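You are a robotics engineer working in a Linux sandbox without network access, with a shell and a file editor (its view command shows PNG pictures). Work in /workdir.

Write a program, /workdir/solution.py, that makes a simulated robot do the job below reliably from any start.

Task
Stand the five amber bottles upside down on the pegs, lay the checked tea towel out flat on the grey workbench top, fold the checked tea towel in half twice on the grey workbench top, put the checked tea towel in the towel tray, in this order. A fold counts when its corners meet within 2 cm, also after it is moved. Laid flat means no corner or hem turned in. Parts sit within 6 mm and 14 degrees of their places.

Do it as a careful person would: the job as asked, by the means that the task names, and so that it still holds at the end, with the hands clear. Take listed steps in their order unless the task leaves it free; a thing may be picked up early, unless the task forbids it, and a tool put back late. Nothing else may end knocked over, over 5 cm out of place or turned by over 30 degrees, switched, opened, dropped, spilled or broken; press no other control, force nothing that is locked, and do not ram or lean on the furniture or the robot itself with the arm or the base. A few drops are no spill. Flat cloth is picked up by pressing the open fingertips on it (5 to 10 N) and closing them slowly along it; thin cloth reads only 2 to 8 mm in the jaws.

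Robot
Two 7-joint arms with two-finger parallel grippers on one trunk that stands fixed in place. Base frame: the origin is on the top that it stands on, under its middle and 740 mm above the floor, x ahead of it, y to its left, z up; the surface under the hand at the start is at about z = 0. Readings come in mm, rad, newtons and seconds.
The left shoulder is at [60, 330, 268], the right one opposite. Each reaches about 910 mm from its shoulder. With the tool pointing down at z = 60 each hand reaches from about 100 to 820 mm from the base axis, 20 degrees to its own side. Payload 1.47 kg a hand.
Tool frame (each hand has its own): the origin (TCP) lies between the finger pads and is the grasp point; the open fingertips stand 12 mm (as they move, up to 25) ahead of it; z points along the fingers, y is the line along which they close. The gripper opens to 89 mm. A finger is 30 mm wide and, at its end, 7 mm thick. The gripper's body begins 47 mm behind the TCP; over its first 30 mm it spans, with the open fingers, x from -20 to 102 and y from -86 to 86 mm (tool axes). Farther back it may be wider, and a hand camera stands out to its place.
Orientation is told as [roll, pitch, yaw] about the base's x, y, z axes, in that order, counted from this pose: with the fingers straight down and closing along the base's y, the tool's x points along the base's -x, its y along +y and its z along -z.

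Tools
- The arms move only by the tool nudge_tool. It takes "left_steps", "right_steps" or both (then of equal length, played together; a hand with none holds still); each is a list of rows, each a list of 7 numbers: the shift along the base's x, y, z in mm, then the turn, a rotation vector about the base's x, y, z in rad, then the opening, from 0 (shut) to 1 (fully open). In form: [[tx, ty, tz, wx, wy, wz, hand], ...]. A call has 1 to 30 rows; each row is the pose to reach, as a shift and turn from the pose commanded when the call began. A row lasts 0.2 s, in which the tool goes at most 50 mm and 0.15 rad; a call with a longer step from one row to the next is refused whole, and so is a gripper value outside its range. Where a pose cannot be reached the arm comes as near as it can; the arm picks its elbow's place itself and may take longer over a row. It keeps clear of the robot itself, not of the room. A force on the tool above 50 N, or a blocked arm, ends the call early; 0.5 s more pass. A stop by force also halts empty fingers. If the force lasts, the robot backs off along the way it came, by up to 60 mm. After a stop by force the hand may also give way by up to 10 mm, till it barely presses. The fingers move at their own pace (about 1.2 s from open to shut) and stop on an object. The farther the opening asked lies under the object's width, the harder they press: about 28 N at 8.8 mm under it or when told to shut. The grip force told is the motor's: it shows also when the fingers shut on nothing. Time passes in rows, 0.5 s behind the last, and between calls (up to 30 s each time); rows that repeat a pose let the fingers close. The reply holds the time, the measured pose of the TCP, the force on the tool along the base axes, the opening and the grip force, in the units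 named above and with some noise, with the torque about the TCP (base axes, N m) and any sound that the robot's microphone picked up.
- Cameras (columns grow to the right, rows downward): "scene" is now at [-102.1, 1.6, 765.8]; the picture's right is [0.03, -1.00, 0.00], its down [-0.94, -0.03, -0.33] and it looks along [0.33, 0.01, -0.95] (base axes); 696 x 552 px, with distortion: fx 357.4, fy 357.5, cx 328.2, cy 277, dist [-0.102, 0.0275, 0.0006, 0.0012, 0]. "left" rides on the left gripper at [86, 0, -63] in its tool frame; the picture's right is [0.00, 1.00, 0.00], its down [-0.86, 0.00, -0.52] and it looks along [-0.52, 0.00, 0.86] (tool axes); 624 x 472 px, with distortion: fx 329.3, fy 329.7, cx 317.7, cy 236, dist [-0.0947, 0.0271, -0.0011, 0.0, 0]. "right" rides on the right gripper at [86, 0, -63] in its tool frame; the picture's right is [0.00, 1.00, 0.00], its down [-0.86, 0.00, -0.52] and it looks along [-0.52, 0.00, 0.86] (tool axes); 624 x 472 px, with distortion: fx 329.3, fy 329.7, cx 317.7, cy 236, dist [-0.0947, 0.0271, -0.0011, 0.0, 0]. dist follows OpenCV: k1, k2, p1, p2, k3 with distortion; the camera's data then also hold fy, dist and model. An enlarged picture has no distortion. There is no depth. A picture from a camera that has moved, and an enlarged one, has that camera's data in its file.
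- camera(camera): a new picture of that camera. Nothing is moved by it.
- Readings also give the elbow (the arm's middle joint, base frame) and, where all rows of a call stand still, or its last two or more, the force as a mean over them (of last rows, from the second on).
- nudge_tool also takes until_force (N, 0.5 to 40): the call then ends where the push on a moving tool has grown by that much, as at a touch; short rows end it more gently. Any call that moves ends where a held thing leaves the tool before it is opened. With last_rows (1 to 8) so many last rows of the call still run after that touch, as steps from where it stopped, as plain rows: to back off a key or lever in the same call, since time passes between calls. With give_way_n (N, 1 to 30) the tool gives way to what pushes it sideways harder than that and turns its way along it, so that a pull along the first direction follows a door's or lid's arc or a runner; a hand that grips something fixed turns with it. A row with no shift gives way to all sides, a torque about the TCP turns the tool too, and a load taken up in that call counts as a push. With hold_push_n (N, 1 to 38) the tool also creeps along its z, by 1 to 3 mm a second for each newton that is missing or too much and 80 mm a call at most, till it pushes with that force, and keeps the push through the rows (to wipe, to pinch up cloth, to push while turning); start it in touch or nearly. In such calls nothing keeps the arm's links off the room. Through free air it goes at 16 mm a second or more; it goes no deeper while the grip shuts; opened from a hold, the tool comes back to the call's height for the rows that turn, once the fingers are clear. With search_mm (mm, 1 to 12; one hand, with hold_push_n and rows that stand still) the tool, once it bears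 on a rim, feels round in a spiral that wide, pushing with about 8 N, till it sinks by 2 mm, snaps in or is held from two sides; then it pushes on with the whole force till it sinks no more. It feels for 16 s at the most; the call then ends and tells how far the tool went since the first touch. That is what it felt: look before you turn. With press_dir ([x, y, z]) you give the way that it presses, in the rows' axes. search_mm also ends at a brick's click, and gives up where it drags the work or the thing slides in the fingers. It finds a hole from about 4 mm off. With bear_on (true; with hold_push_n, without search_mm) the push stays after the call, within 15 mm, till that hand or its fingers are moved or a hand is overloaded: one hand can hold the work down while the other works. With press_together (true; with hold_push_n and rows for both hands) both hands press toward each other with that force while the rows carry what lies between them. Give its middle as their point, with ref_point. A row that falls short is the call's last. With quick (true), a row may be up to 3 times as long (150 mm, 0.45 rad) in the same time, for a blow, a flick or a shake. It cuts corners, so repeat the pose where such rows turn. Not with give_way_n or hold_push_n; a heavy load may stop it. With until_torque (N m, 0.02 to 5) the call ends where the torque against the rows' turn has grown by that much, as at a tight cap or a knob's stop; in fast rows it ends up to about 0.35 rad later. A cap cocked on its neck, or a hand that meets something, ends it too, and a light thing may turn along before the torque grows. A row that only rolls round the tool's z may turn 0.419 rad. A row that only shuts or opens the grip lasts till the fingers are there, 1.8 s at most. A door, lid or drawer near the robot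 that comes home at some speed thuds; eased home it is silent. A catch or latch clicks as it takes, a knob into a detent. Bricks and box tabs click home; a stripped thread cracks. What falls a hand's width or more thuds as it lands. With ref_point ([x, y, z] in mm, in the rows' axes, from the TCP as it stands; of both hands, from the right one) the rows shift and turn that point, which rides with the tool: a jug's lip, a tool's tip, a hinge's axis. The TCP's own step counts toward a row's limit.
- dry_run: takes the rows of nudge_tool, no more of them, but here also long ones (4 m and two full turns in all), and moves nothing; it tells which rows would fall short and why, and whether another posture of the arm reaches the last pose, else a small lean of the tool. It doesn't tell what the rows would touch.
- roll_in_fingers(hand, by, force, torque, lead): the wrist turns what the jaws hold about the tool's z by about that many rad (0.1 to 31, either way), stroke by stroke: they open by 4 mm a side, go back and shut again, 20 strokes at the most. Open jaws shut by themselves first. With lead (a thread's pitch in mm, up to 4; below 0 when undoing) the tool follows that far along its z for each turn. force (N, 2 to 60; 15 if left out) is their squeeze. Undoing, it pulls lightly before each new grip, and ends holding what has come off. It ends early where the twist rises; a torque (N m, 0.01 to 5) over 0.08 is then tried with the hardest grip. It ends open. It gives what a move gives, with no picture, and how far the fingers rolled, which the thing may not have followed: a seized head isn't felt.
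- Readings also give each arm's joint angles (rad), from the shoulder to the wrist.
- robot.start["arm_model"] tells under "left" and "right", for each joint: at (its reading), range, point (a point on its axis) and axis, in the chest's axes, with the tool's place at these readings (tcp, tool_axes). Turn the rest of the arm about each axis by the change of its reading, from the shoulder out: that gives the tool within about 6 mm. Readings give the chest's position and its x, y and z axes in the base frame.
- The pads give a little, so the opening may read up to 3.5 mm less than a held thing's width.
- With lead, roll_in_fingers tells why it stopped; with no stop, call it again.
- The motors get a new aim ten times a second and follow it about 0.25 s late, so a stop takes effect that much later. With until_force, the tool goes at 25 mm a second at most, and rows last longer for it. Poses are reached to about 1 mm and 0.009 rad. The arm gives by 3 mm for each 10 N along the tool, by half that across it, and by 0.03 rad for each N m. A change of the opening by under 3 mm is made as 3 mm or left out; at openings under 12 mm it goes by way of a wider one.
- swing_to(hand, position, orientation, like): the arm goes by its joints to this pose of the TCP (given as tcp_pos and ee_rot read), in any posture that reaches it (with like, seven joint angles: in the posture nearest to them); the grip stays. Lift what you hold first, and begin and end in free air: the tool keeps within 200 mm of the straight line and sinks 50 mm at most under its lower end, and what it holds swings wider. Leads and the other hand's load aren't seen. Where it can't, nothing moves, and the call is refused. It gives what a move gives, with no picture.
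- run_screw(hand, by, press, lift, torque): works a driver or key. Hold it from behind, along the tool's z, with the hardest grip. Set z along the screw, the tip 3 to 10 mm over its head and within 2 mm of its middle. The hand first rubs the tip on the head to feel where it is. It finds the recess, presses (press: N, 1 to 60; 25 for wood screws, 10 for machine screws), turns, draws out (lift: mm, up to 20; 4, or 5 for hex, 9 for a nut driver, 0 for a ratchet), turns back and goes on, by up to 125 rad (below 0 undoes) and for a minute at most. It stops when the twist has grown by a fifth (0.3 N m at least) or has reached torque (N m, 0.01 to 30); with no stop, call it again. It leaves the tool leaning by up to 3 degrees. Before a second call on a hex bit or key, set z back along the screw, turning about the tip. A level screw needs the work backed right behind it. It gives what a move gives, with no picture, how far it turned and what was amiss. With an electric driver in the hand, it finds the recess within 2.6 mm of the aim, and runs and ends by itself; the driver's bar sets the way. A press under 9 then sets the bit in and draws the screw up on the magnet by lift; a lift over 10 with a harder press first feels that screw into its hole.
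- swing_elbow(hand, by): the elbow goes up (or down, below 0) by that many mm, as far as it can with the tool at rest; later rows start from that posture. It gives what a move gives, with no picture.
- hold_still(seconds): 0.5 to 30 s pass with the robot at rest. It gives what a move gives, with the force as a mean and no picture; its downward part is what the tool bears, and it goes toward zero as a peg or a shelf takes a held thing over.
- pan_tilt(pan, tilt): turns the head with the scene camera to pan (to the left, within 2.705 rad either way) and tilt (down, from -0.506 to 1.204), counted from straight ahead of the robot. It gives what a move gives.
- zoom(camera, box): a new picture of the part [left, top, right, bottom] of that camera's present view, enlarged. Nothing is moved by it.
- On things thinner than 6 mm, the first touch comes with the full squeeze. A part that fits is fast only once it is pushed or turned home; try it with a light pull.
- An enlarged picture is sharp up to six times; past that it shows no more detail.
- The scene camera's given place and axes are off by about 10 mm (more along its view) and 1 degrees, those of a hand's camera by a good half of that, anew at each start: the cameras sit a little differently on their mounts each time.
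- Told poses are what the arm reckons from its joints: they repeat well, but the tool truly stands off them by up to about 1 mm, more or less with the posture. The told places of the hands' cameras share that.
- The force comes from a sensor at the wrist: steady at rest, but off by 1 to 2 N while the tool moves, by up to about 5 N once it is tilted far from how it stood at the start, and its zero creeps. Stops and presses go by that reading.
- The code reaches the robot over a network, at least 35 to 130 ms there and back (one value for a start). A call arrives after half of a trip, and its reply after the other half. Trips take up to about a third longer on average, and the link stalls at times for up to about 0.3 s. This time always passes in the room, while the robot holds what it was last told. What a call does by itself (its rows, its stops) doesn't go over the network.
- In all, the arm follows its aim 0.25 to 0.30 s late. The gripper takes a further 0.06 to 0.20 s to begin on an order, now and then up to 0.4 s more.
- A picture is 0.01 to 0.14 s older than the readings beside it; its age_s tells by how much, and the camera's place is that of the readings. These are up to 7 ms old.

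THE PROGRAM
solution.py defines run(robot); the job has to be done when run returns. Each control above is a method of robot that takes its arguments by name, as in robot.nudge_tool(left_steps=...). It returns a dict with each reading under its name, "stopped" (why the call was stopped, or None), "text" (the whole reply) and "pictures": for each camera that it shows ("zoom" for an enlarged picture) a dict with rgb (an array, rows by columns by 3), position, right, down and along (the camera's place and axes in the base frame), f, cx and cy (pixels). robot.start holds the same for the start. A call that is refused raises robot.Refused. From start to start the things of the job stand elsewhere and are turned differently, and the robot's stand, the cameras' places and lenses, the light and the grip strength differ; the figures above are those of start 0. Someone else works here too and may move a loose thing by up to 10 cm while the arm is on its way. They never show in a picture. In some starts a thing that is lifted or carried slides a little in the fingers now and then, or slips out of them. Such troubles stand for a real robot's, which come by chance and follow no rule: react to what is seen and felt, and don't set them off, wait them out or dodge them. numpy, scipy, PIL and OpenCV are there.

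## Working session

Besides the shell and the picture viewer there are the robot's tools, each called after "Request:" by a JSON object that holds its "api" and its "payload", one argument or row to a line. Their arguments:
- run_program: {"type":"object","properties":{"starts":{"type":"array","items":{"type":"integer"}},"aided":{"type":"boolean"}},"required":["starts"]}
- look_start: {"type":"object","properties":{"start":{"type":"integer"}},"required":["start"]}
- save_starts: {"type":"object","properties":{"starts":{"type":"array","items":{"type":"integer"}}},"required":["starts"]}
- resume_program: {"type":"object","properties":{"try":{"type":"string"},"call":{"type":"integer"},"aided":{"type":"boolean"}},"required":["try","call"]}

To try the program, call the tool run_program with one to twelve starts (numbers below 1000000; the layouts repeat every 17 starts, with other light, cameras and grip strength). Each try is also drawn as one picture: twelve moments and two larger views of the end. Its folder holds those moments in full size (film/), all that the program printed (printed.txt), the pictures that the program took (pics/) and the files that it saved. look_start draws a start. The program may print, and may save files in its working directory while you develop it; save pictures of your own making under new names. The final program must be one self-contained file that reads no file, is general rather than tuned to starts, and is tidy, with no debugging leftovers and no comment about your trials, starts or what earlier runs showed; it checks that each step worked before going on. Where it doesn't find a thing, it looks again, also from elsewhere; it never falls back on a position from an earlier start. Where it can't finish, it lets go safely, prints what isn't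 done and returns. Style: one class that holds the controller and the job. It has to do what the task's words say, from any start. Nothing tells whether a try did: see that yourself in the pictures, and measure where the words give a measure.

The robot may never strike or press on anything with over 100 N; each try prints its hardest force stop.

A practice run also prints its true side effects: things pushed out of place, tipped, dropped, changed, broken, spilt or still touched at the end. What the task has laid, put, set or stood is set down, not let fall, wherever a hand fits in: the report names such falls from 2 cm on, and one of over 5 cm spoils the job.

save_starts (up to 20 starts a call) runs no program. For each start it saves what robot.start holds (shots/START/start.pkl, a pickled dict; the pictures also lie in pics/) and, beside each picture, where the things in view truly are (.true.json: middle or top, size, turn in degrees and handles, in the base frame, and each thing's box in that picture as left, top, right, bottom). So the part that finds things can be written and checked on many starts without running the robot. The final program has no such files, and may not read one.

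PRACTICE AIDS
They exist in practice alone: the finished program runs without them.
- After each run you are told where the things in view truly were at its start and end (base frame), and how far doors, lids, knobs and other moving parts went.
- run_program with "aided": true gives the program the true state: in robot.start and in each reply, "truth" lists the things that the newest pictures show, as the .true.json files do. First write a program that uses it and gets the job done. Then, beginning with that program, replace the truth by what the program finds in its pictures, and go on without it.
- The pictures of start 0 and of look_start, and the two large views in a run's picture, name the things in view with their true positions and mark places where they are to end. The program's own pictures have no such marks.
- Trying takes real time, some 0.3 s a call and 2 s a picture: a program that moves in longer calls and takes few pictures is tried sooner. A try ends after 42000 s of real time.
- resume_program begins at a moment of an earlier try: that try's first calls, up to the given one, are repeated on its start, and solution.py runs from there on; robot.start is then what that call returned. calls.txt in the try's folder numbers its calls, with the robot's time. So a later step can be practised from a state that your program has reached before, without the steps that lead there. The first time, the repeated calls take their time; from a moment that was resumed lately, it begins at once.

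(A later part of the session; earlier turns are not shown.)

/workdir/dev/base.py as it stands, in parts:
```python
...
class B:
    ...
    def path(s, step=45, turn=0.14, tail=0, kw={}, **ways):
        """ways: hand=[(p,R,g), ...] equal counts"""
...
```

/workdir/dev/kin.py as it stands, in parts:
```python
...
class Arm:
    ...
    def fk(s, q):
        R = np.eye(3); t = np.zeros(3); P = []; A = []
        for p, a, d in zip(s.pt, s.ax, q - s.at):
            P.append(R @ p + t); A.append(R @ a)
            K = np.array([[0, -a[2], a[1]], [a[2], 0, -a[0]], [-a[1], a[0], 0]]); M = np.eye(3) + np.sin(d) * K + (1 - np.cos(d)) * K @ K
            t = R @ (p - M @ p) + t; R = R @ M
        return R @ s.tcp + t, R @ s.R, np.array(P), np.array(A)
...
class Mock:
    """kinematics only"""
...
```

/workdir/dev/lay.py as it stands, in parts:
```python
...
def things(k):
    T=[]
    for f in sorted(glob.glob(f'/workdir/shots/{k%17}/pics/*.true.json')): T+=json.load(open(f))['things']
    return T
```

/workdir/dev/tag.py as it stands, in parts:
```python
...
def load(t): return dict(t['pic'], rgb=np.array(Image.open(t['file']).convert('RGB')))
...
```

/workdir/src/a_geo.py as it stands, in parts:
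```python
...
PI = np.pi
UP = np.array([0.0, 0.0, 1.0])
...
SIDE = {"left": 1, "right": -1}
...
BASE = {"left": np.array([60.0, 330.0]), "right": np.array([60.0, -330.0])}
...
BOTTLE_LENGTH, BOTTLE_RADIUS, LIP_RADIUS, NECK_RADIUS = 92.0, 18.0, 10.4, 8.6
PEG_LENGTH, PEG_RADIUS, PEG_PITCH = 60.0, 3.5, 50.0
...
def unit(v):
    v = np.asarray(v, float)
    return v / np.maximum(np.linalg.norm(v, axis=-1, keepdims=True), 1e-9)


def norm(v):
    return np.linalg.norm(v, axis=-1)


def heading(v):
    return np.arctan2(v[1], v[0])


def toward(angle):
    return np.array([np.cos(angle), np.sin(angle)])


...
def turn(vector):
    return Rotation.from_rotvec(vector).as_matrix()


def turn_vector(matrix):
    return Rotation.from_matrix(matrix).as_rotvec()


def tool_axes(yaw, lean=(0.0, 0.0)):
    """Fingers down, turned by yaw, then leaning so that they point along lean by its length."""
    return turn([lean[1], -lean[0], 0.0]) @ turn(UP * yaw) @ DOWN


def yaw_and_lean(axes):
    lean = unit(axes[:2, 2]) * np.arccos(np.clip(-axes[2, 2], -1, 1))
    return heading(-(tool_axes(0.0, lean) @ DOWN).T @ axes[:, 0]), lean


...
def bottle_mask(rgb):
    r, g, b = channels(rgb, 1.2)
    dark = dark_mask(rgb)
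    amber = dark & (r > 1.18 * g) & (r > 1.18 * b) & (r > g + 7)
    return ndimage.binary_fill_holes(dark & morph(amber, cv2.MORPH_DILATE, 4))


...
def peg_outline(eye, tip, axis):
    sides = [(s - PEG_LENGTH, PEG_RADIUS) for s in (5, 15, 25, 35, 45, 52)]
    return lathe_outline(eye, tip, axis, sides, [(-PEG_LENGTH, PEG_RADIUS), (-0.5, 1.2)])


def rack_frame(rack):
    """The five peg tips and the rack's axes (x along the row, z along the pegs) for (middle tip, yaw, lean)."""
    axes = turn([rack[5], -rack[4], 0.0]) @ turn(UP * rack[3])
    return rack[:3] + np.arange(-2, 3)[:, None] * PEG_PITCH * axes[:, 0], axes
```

View /tmp/m1.png

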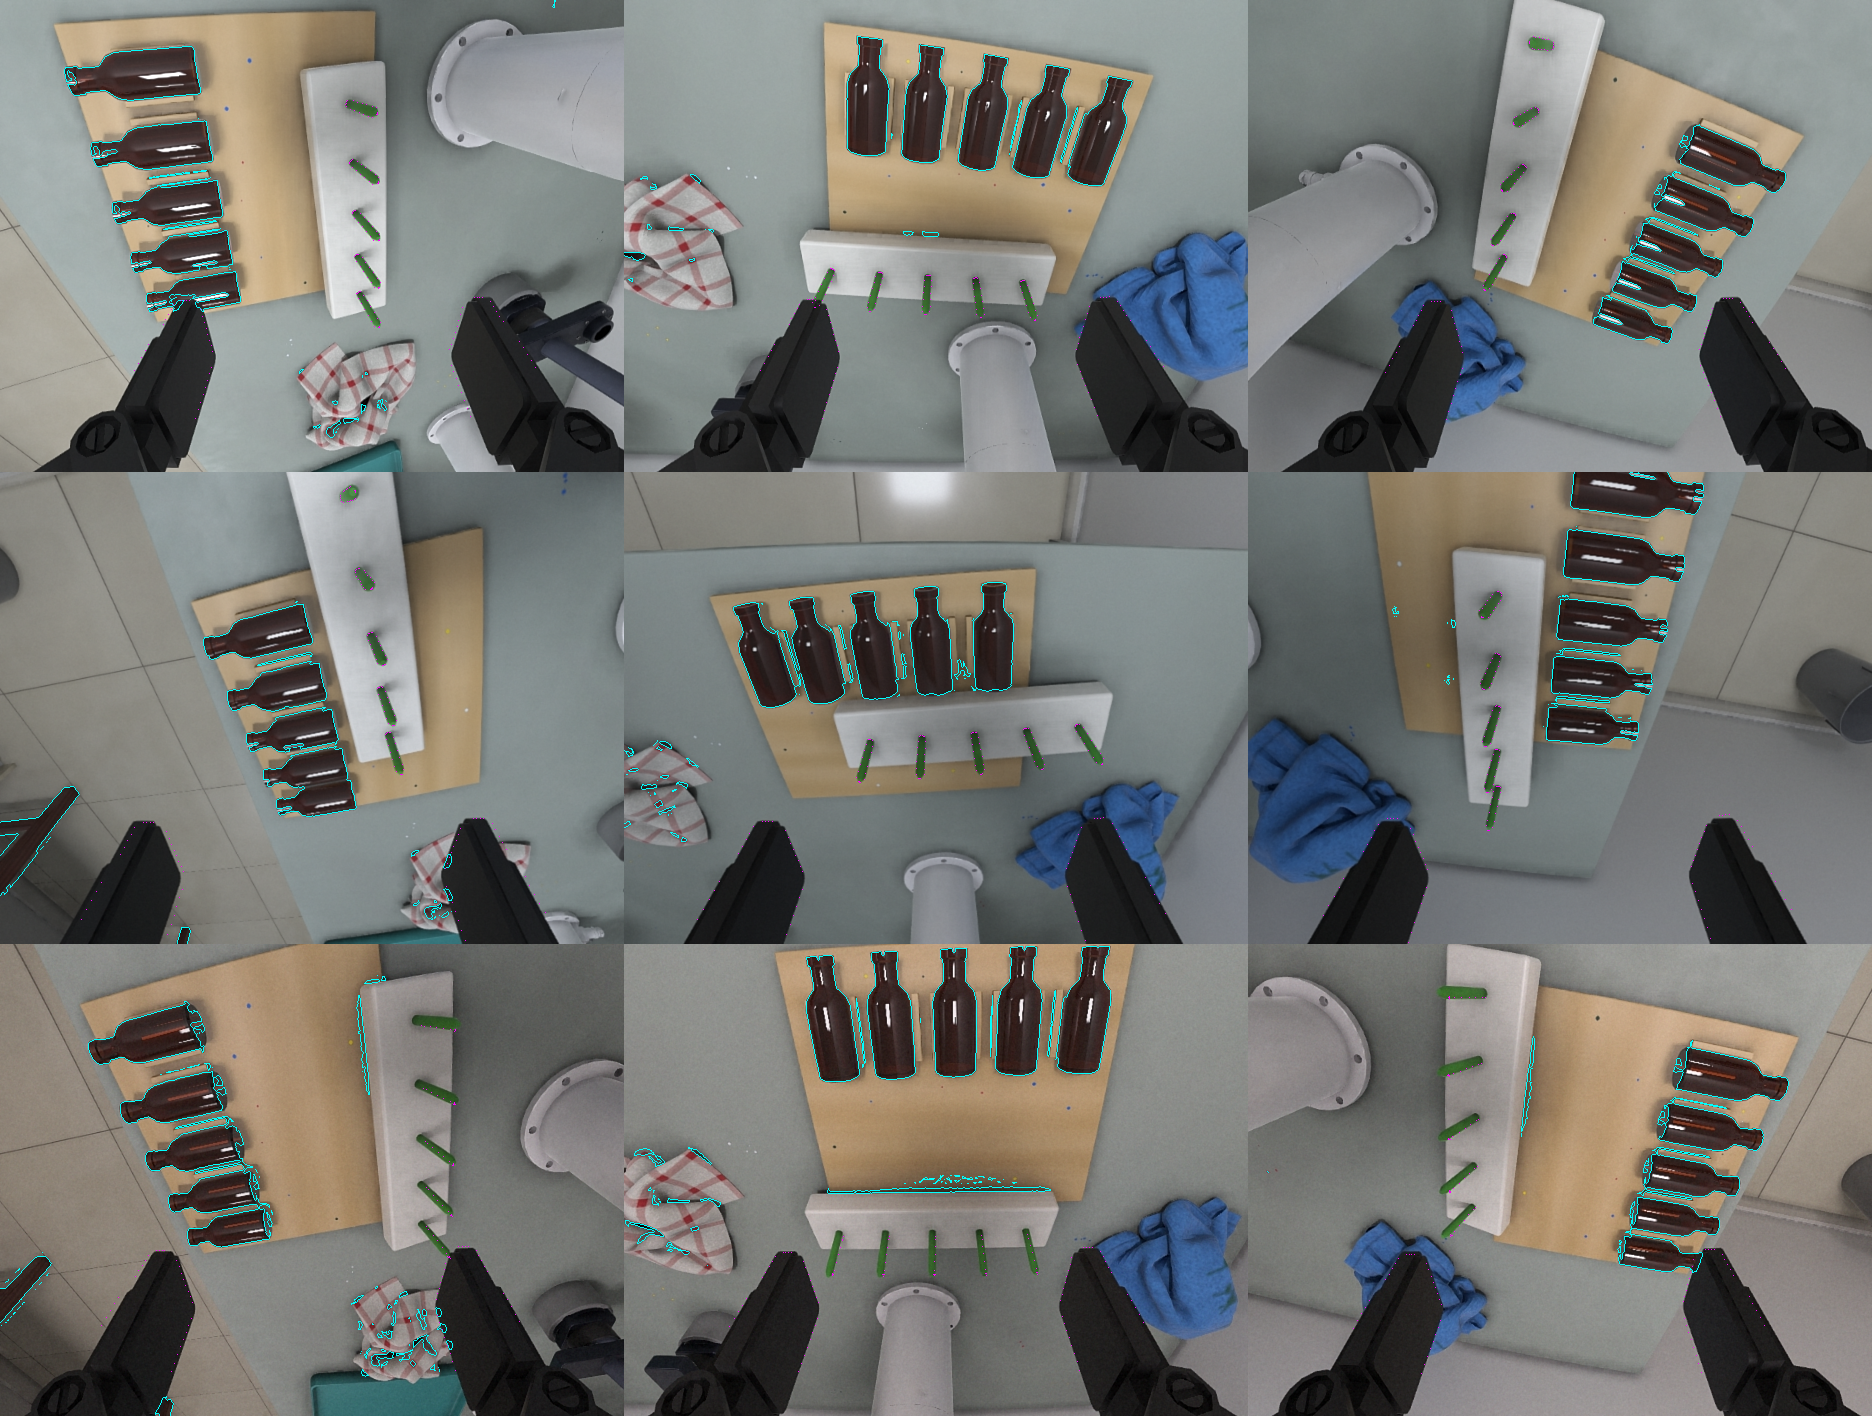

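```bash
cd /workdir; cat dev/lay.py; sed -i 's/PEG_LENGTH, PEG_RADIUS, PEG_PITCH = .*/PEG_LENGTH, PEG_RADIUS, PEG_PITCH = 56.0, 3.5, 52.0/; s/(5, 15, 25, 35, 45, 52)/(4, 13, 22, 31, 40, 48)/; s/(r > 1.18 \* b) & (r > g + 7)/(r > g + 7) \& (r - g > 1.6 * (g - b))/' src/a_geo.py
python3 - <<'E'
import sys,pickle; sys.path.insert(0,'dev')
from kin import *
from lay import things
np.set_printoptions(suppress=True,linewidth=200)
m=Mock(0); a=m.arm['right']; t,R,P,A=a.fk(np.array([0,0,0,1.57,0,1.57,0.])); print(t.round(),R.round(2),P.round(),A.round(2),sep='\n')
for k in range(17):
    T=things(k); r=[t for t in T if 'rack' in t['name']]; b=np.array([t['centre'] for t in T if 'bottle' in t['name']])
    print(k,r[0]['centre'],r[0]['yaw'],r[0]['tilt'],len(b),b[b[:,1].argmin()],b[b[:,1].argmax()],[t['yaw'] for t in T if 'bottle' in t['name']][:1])
E
ls runs/013_start13/ runs/013_start13/film
```

```text
import json, glob, numpy as np
def things(k):
    T=[]
    for f in sorted(glob.glob(f'/workdir/shots/{k%17}/pics/*.true.json')): T+=json.load(open(f))['things']
    return T
[ 531. -330.  392.]
[[ 1. -0.  0.]
 [-0. -1.  0.]
 [ 0. -0. -1.]]
[[  60. -330.  268.]
 [  60. -330.  268.]
 [  60. -330.  561.]
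 [ 112. -330.  561.]
 [ 455. -330.  639.]
 [ 455. -330.  639.]
 [ 531. -330.  542.]]
[[ 0.  0.  1.]
 [ 0.  1.  0.]
 [-0. -0.  1.]
 [-0.  1. -0.]
 [ 1.  0.  0.]
 [-0.  1.  0.]
 [ 0.  0. -1.]]
0 [277.0, -320.0, 52.0] -101.0 0 15 [ 452. -396.   27.] [ 448. -188.   27.] [91.0]
1 [242.0, -357.0, 49.0] -90.0 12 15 [ 464. -487.   27.] [ 459. -279.   27.] [91.0]
2 [308.0, -229.0, 52.0] -98.0 0 15 [ 415. -406.   27.] [ 445. -200.   27.] [82.0]
3 [264.0, -240.0, 52.0] 164.0 0 15 [ 453. -377.   27.] [ 465. -169.   27.] [87.0]
4 [242.0, -185.0, 52.0] -79.0 0 15 [ 372. -376.   27.] [ 405. -171.   27.] [81.0]
5 [228.0, -278.0, 52.0] 76.0 0 15 [ 409. -381.   27.] [ 416. -173.   27.] [88.0]
6 [248.0, -208.0, 52.0] 81.0 0 15 [ 425. -388.   27.] [ 433. -180.   27.] [88.0]
7 [299.0, -253.0, 52.0] 112.0 0 15 [ 445. -392.   27.] [ 425. -185.   27.] [96.0]
8 [240.0, -384.0, 50.0] -96.0 11 15 [ 453. -493.   27.] [ 449. -285.   27.] [91.0]
9 [281.0, -339.0, 52.0] 104.0 0 15 [ 456. -404.   27.] [ 441. -196.   27.] [94.0]
10 [226.0, -207.0, 52.0] -173.0 0 15 [ 418. -381.   27.] [ 428. -173.   27.] [87.0]
11 [240.0, -349.0, 52.0] 56.0 0 15 [ 411. -487.   27.] [ 453. -284.   27.] [78.0]
12 [369.0, -359.0, 52.0] -86.0 0 15 [ 464. -373.   27.] [ 450. -165.   27.] [94.0]
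13 [227.0, -244.0, 52.0] -95.0 0 15 [ 378. -404.   27.] [ 407. -198.   27.] [82.0]
14 [292.0, -387.0, 52.0] -103.0 0 15 [ 437. -467.   27.] [ 437. -259.   27.] [90.0]
15 [237.0, -182.0, 52.0] 78.0 0 15 [ 440. -367.   27.] [ 405. -162.   27.] [100.0]
16 [256.0, -252.0, 52.0] 101.0 0 15 [ 413. -369.   27.] [ 443. -163.   27.] [82.0]
runs/013_start13/:
calls.txt
film
film.png
log.txt
pics
printed.txt
solution.py
tags.pkl

runs/013_start13/film:
00_0s.png
01_14s.png
02_23s.png
03_43s.png
04_57s.png
05_73s.png
06_83s.png
07_106s.png
08_120s.png
09_140s.png
10_149s.png
11_168s.png
```

View /workdir/runs/013_start13/film/01_14s.png

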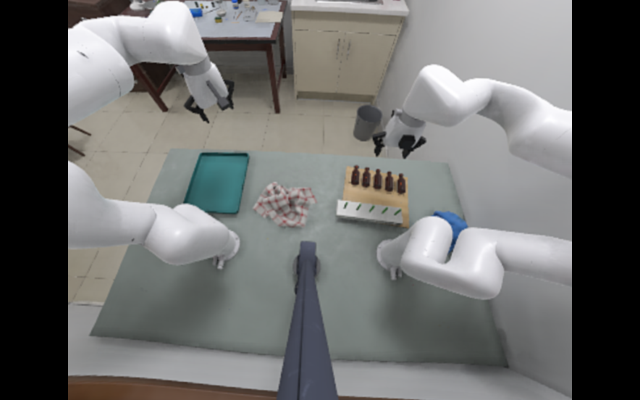

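```bash
cd /workdir; head -c 2500 runs/013_start13/calls.txt; echo; cat runs/013_start13/printed.txt | head -30; grep -h -o "t=[0-9.]* real [0-9]* [a-zA-Z][^{]*" runs/01[0-3]_start*/log.txt | cut -d' ' -f4- | sed 's/[0-9.]\+/N/g' | sort | uniq -c | sort -rn | head -20
```

```text
1 6.6 s nudge_tool
2 8.2 s nudge_tool
3 8.2 s camera
4 8.3 s zoom
5 8.3 s zoom
6 10.4 s nudge_tool
7 10.5 s camera
8 13.8 s nudge_tool
9 13.9 s camera
10 17.2 s nudge_tool
11 17.3 s camera
12 17.3 s camera
13 18.6 s swing_to
14 20.8 s swing_to
15 23.1 s nudge_tool
16 27.3 s nudge_tool
17 28.8 s nudge_tool
18 32.1 s nudge_tool
19 35.5 s nudge_tool
20 35.5 s zoom
21 37.5 s nudge_tool
22 39.2 s nudge_tool
23 43.2 s nudge_tool
24 46.1 s nudge_tool
25 49.3 s nudge_tool
26 49.4 s camera
27 53.7 s nudge_tool
28 53.8 s zoom
29 57.0 s nudge_tool
30 57.0 s zoom
31 60.1 s nudge_tool
32 62.9 s nudge_tool
33 66.8 s nudge_tool
34 70.4 s nudge_tool
35 72.5 s nudge_tool
36 72.5 s camera
37 77.9 s nudge_tool
38 80.1 s nudge_tool
39 83.4 s nudge_tool
40 83.5 s zoom
41 84.9 s swing_to
42 89.4 s swing_to
43 91.5 s nudge_tool
44 99.5 s nudge_tool
45 102.0 s nudge_tool
46 105.5 s nudge_tool
47 105.5 s camera
48 109.3 s nudge_tool
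49 112.2 s nudge_tool
50 114.3 s nudge_tool
51 117.9 s swing_to
52 120.2 s swing_to
53 120.3 s zoom
54 123.0 s nudge_tool
55 129.6 s nudge_tool
56 129.7 s camera
57 132.0 s nudge_tool
58 132.1 s camera
59 135.2 s nudge_tool
60 137.5 s nudge_tool
61 140.3 s nudge_tool
62 140.3 s zoom
63 140.6 s zoom
64 140.6 s camera
65 144.0 s nudge_tool
66 148.5 s nudge_tool
67 150.8 s nudge_tool
68 154.1 s nudge_tool
69 154.2 s camera
70 157.6 s nudge_tool
71 161.8 s nudge_tool
72 165.3 s nudge_tool
73 168.1 s swing_to
74 168.2 s zoom

     32 stopped in row N (left hand): the force on the tool changed by as much as was asked; the commanded pose now lies on the row's line, as far along as the tool got 
     30 stopped in row N (right hand): the force on the tool changed by as much as was asked; the commanded pose now lies on the row's line, as far along as the tool go 
     11 stopped in row N (right hand): the force on the tool changed by as much as was asked; the commanded pose now lies on the row's line, as far along as the tool g 
      9 stopped in row N (left hand): the force on the tool changed by as much as was asked; the commanded pose now lies on the row's line, as far along as the tool go 
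      5 stopped in row N (left hand): the held thing left the tool; the commanded pose is now the measured one 
      2 stopped in row N (right hand): the held thing left the tool; the commanded pose is now the measured one 
      2 stopped in row N (right hand): the force on the tool passed its limit at N N (the readings are from after the stop) (hand on the other arm); the commanded pos 
      2 stopped in row N (left hand): the arm was blocked (arm near the robot's body); the commanded pose is now the measured one 
      1 stopped in row N (right hand): the force on the tool passed its limit at N N (the readings are from after the stop); the commanded pose is now the measured one 
      1 stopped in row N (left hand): the force on the tool passed its limit at N N (the readings are from after the stop); the commanded pose is now the measured one 
      1 stopped in row N (left hand): the force on the tool passed its limit at N N (the readings are from after the stop) (hand on the other arm); the commanded pose  
      1 stopped in row N (left hand): the force on the tool passed its limit at N N (the readings are from after the stop) (hand on the other arm); the commanded pose 
```

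```bash
cd /workdir; cat > src/b_arm.py <<'E'


# ---------------------------------------------------------------- the arm and the room that it needs

def arm_pose(arm, joints):
    """The tool's place and axes, and each joint's place and axis."""
    axes, shift, places, ways = np.eye(3), np.zeros(3), [], []
    for point, axis, step in zip(arm["point"], arm["axis"], turn(arm["axis"] * (joints - arm["at"])[:, None])):
        places.append(axes @ point + shift)
        ways.append(axes @ axis)
        shift, axes = shift + axes @ (point - step @ point), axes @ step
    return axes @ arm["tcp"] + shift, axes @ arm["tool_axes"], np.array(places), np.array(ways)


def arm_follow(arm, joints, place, axes):
    """The nearest joint angles for a tool pose, and how far they miss it."""
    for _ in range(40):
        tcp, tool, places, ways = arm_pose(arm, joints)
        miss = np.r_[(place - tcp) / 300, turn_vector(axes @ tool.T)]
        if norm(miss) < 3e-3:
            break
        slope = np.vstack([np.cross(ways, tcp - places).T / 300, ways.T])
        step = slope.T @ np.linalg.solve(slope @ slope.T + 1e-3 * np.eye(6), miss)
        joints = joints + step * min(1.0, 0.2 / np.abs(step).max())
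    return joints, 300 * norm(miss)


def arm_margin(arm, joints):
    """Roughly how many mm a posture keeps from the joint limits, the arm's own column and the room behind it."""
    tcp, tool, places, _ = arm_pose(arm, joints)
    limits = 300 * np.minimum(joints - arm["range"][:, 0], arm["range"][:, 1] - joints).min() - 15
    hand = np.vstack([tcp - np.outer([0, 100, 180, 250], tool[:, 2]), places[5]])
    column = np.minimum(*[segment_distance(hand, places[1], end).min() for end in (places[1] * [1, 1, 0], places[2])])
    return min(limits, column - 135, places[2:4, 0].min() + 100)


def usual_posture(hand, place, axes):
    azimuth = heading(place[:2] - BASE[hand])
    twist = (yaw_and_lean(axes)[0] - azimuth) % (2 * PI) - PI
    return np.array([-SIDE[hand] * azimuth, -0.3, 0.0, 2.2, 0.0, 1.3, SIDE[hand] * twist])


def segment_distance(points, start, end):
    way = end - start
    share = np.clip((points - start) @ way / max(way @ way, 1e-9), 0, 1)
    return norm(points - start - share[..., None] * way)


def hand_balls(width):
    """Balls (x, y, z, radius) in tool axes that cover the hand; the first twelve are the fingers."""
    y = width / 2
    fingers = [(x, side * (y + 4.5), z, 4.5) for x in (-11, 11) for side in (1, -1) for z in (20, 0, -20)]
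    pairs = [(0, y + 16, -38, 18), (0, y + 22, -62, 20), (0, 18, -62, 20), (0, 22, -105, 38), (0, 18, -140, 40),
             (82, 8, -66, 20), (94, 8, -78, 20)]
    single = [(-45, 0, -115, 20), (50, 0, -105, 25), (0, 0, -190, 50), (0, 0, -250, 55)]
    return np.array(fingers + [(x, side * y, z, r) for x, y, z, r in pairs for side in (1, -1)] + single, float)


def clearance(place, axes, width, rack, bottles):
    """The least gap between the hand and the rack, the bottles (foot, axis) and what lies on the top."""
    balls = hand_balls(width)
    points = place + balls[:, :3] @ axes.T
    tips, frame = rack_frame(rack)
    block = np.abs((points - tips[2]) @ frame + [0, 0, PEG_LENGTH + 15]) - [135, 35, 15]
    gaps = [norm(np.maximum(block, 0))] + [segment_distance(points, t, t - PEG_LENGTH * frame[:, 2]) - PEG_RADIUS for t in tips]
    for foot, axis in bottles:
        gaps.append(segment_distance(points, foot + 8 * axis, foot + 52 * axis) - BOTTLE_RADIUS)
        gaps.append(segment_distance(points, foot + 60 * axis, foot + 88 * axis) - LIP_RADIUS)
    away = norm(points[:, None, :2] - np.array([*tips, *[foot for foot, _ in bottles]])[:, :2]).min(1)
    gaps = np.min(gaps, 0) - balls[:, 3]
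    floor = points[:, 2] - balls[:, 3] - np.interp(away, [130, 190], [16, 70])
    return min(gaps[:12].min() + 6, gaps[12:].min(), floor[12:].min())


def grasp_pose(foot, axis, tilt):
    """The hand over a lying bottle's foot, its fingers tilted toward the neck and its camera on that side."""
    axes = tool_axes(heading(axis) + PI, tilt * axis[:2])
    corner = foot + axis * (6 + 10 * np.tan(tilt)) - 10.5 * UP
    return corner - axes @ [-14.5, 0, 24.0], axes


def peg_pose(held, tip, along, approach):
    """The hand that stands a held bottle (foot and axis in tool axes) on a peg, pointing toward approach."""
    foot, axis = held
    ahead = np.r_[toward(approach), 0.0]
    across = unit(np.cross(along, ahead))
    closing = unit([0, 1, 0] - axis[1] * axis)
    axes = np.c_[-along, across, np.cross(-along, across)] @ np.c_[axis, closing, np.cross(axis, closing)].T
    return tip + along * (BOTTLE_LENGTH - PEG_LENGTH) - axes @ foot, axes
E
cat > /tmp/p1.py <<'E'
import sys,pickle,time; sys.path.insert(0,'/workdir/dev'); from lay import things
exec(open('/workdir/src/a_geo.py').read()+open('/workdir/src/b_arm.py').read())
np.set_printoptions(suppress=True,linewidth=220)
s=pickle.load(open('/workdir/shots/0/start.pkl','rb')); m=s['arm_model']['right']; ch=np.array(s['chest position'])
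arm=dict(at=np.array(m['at']),range=np.array(m['range']),point=np.array(m['point'])+ch,axis=unit(m['axis']),tcp=np.array(m['tcp'])+ch,tool_axes=Rotation.from_matrix(np.array(m['tool_axes']).T).as_matrix())
def layout(k):
    T=things(k); r=[t for t in T if 'rack' in t['name']][0]; B={tuple(t['centre']):t['yaw'] for t in T if 'bottle' in t['name']}
    bs=[]
    for c,y in sorted(B.items(),key=lambda e:e[0][1]):
        u=np.r_[toward(np.radians(y-90)),0]; bs.append((np.array(c)-46*u,u))
    yaw=np.radians(r['yaw']); ln=np.radians(r['tilt'])*toward(yaw+PI/2); ln=ln if ln[0]<0 else -ln
    if np.sin(yaw)<0: yaw+=PI
    rack=np.r_[r['centre'],yaw,ln]; rack[:3]+=42.5*rack_frame(rack)[1][:,2]
    return rack,bs
def marg(p,R):
    q,e=arm_follow(arm,usual_posture('right',p,R),p,R); return arm_margin(arm,q)-10*max(e-1,0)
if __name__=='__main__':
  for k in map(int,sys.argv[1:]):
    rack,bs=layout(k); tips,A=rack_frame(rack); print('--',k)
    for i in (0,2,4):
        o=[]
        for th in (10,20,30,40):
            p,R=grasp_pose(*bs[i],np.radians(th)); o.append('%d:%.0f/%.0f'%(th,clearance(p,R,43,rack,bs[i+1:]),marg(p,R)))
        print('pick',i,*o)
        for th in (20,30,40):
            p,R=grasp_pose(*bs[i],np.radians(th)); held=(R.T@(bs[i][0]-p),R.T@bs[i][1]); o=[]
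            for a in range(60,301,30):
                p,R=peg_pose(held,tips[i],A[:,2],np.radians(a)); o.append('%4.0f/%4.0f'%(clearance(p,R,48,rack,bs[i+1:]+[(t+36*A[:,2],-A[:,2]) for t in tips[:i]]),max(-99,marg(p,R))))
            print('   put',th,*o)
E
time python3 /tmp/p1.py 13 12 10 1
```

```text
-- 13
pick 0 10:12/33 20:12/-7 30:13/-35 40:13/-54
   put 20   18/  18   18/  27   18/  35   18/  40  -10/  41    0/  38   -2/  31  -20/  23   10/ -16
   put 30   27/  -4   27/  27   27/  35   27/  40   11/  41   15/  38   18/  31  -11/  23   22/ -39
   put 40   28/ -29   28/  27   28/  35   28/  40   22/  41   21/  38   21/  32   -6/  -1   23/ -56
pick 2 10:9/43 20:9/6 30:10/-23 40:10/-43
   put 20  -16/ -62  -27/  34  -20/  55   -4/  63   -7/  68    4/  70   -2/  67  -20/  61   10/  53
   put 30  -13/ -94  -26/ -23  -16/  55   -3/  63    7/  69   12/  70   18/  68  -11/  61   21/  53
   put 40   -7/ -99  -21/ -65  -12/  55   -2/  62    7/  68   12/  70   21/  68   -6/  61   21/  53
pick 4 10:32/91 20:43/82 30:32/47 40:13/21
   put 20  -16/ -77  -27/ -21  -20/ 115   -4/ 128    7/ 135   12/ 140   18/ 140   18/ 136   18/ 129
   put 30  -13/ -98  -26/ -39  -16/  96   -3/ 128    7/ 136   12/ 141   26/ 141   27/ 137   21/ 129
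   put 40   -7/ -80  -21/ -46  -12/  75   -2/ 128    7/ 136   12/ 140   26/ 141   28/ 137   21/ 129
-- 12
pick 0 10:13/115 20:13/105 30:0/44 40:-10/25
   put 20   18/ 206   18/ 215   18/ 222   18/ 222   18/ 223   18/ 219    4/ 211  -20/ 160   -1/   8
   put 30   27/ 199   27/ 215   27/ 222   27/ 225   24/ 224   21/ 219   17/ 210  -12/ 141   20/   3
   put 40   28/ 166   28/ 215   28/ 222   28/ 225   25/ 224   21/ 219   24/ 203   -6/ 118   23/   8
pick 2 10:10/110 20:10/96 30:1/45 40:-10/23
   put 20  -20/ 129  -27/ 177  -17/ 186  -11/ 191    7/ 192    9/ 189    4/ 183  -20/ 174   -1/  69
   put 30  -16/ 106  -26/ 178  -13/ 186  -10/ 191    7/ 193    9/ 190   17/ 183  -12/ 174   20/  33
   put 40  -12/  63  -21/ 175   -8/ 186   -8/ 191    7/ 192    9/ 189   21/ 183   -6/ 144   23/  12
pick 4 10:33/137 20:29/127 30:24/141 40:20/53
   put 20  -20/   1  -27/ 169  -17/ 181  -11/ 188    7/ 192    9/ 192   18/ 188   18/ 180   18/ 164
   put 30  -16/  -8  -26/ 150  -13/ 181  -10/ 189    7/ 193    9/ 193   21/ 188   27/ 181   25/ 142
   put 40  -12/ -11  -21/ 116   -8/ 181   -8/ 188    7/ 192    9/ 192   21/ 188   28/ 180   25/ 106
-- 10
pick 0 10:13/68 20:13/28 30:13/1 40:13/-19
   put 20   18/ -99   18/ -72   18/ -16   12/  -7  -17/   1   -4/   7   18/   9   18/   7   18/   1
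   put 30   27/ -99   24/ -72   22/ -43   21/  -7  -10/   1   15/   7   19/   9   21/   7   27/   2
   put 40   28/ -99   26/ -73   21/ -95   23/  -7   -5/   1   18/   7   21/   9   22/   7   28/   1
pick 2 10:10/76 20:10/41 30:10/8 40:10/-13
   put 20  -14/ -99    7/   2    8/  71   12/  79  -17/  86   -4/  89   12/  87    7/  82   -2/  74
   put 30  -12/ -99    7/ -48    8/  70   20/  79  -10/  86   15/  89   13/  88    7/  83   -2/  74
   put 40   -9/ -99    7/ -84    8/  54   20/  79   -5/  86   18/  89   13/  88    7/  82   -1/  74
pick 4 10:28/118 20:16/111 30:1/120 40:-10/45
   put 20  -14/ -42    7/ 114    8/ 168   18/ 176   18/ 182   18/ 184   12/ 181    7/ 175   -2/ 166
   put 30  -12/ -52    7/  89    8/ 168   20/ 176   27/ 182   27/ 184   13/ 181    7/ 174   -2/ 166
   put 40   -9/ -49    7/  63    8/ 163   20/ 176   28/ 182   27/ 183   13/ 181    7/ 175   -1/ 145
-- 1
pick 0 10:13/150 20:13/138 30:13/151 40:13/73
   put 20   26/ 102   13/ 110    1/ 115   -8/ 117  -11/ 114   -8/ 108    1/  99  -15/  51    4/ -99
   put 30   27/ 103   27/ 111   21/ 116   12/ 117    9/ 115   12/ 108   21/ 100   -9/  38   23/ -99
   put 40   28/ 103   28/ 111   28/ 116   28/ 118   20/ 115   22/ 108   25/ 100   -4/  11   25/ -99
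pick 2 10:10/112 20:10/102 30:10/61 40:10/38
   put 20  -19/  57  -22/  65  -19/  73   -9/  78  -11/  79   -8/  75    1/  69  -15/  61    4/ -22
   put 30  -15/  25  -24/  66  -15/  74   -7/  79    8/  79   10/  76   21/  70   -9/  61   23/ -47
   put 40  -10/  -3  -20/  66  -10/  73   -6/  78    8/  80   10/  76   24/  70   -4/  62   24/ -66
pick 4 10:6/110 20:14/98 30:19/50 40:22/27
   put 20  -19/ -53  -22/  69  -19/  78   -9/  85  -11/  90   -8/  91    1/  88   13/  82   23/  73
   put 30  -15/ -83  -24/  70  -15/  78   -7/  86    8/  91   10/  92   21/  89   27/  82   24/  74
   put 40  -10/ -99  -20/  31  -10/  79   -6/  87    8/  92   10/  93   24/  89   28/  83   24/  64
real	0m2.076s
user	0m2.063s
sys	0m0.103s
```

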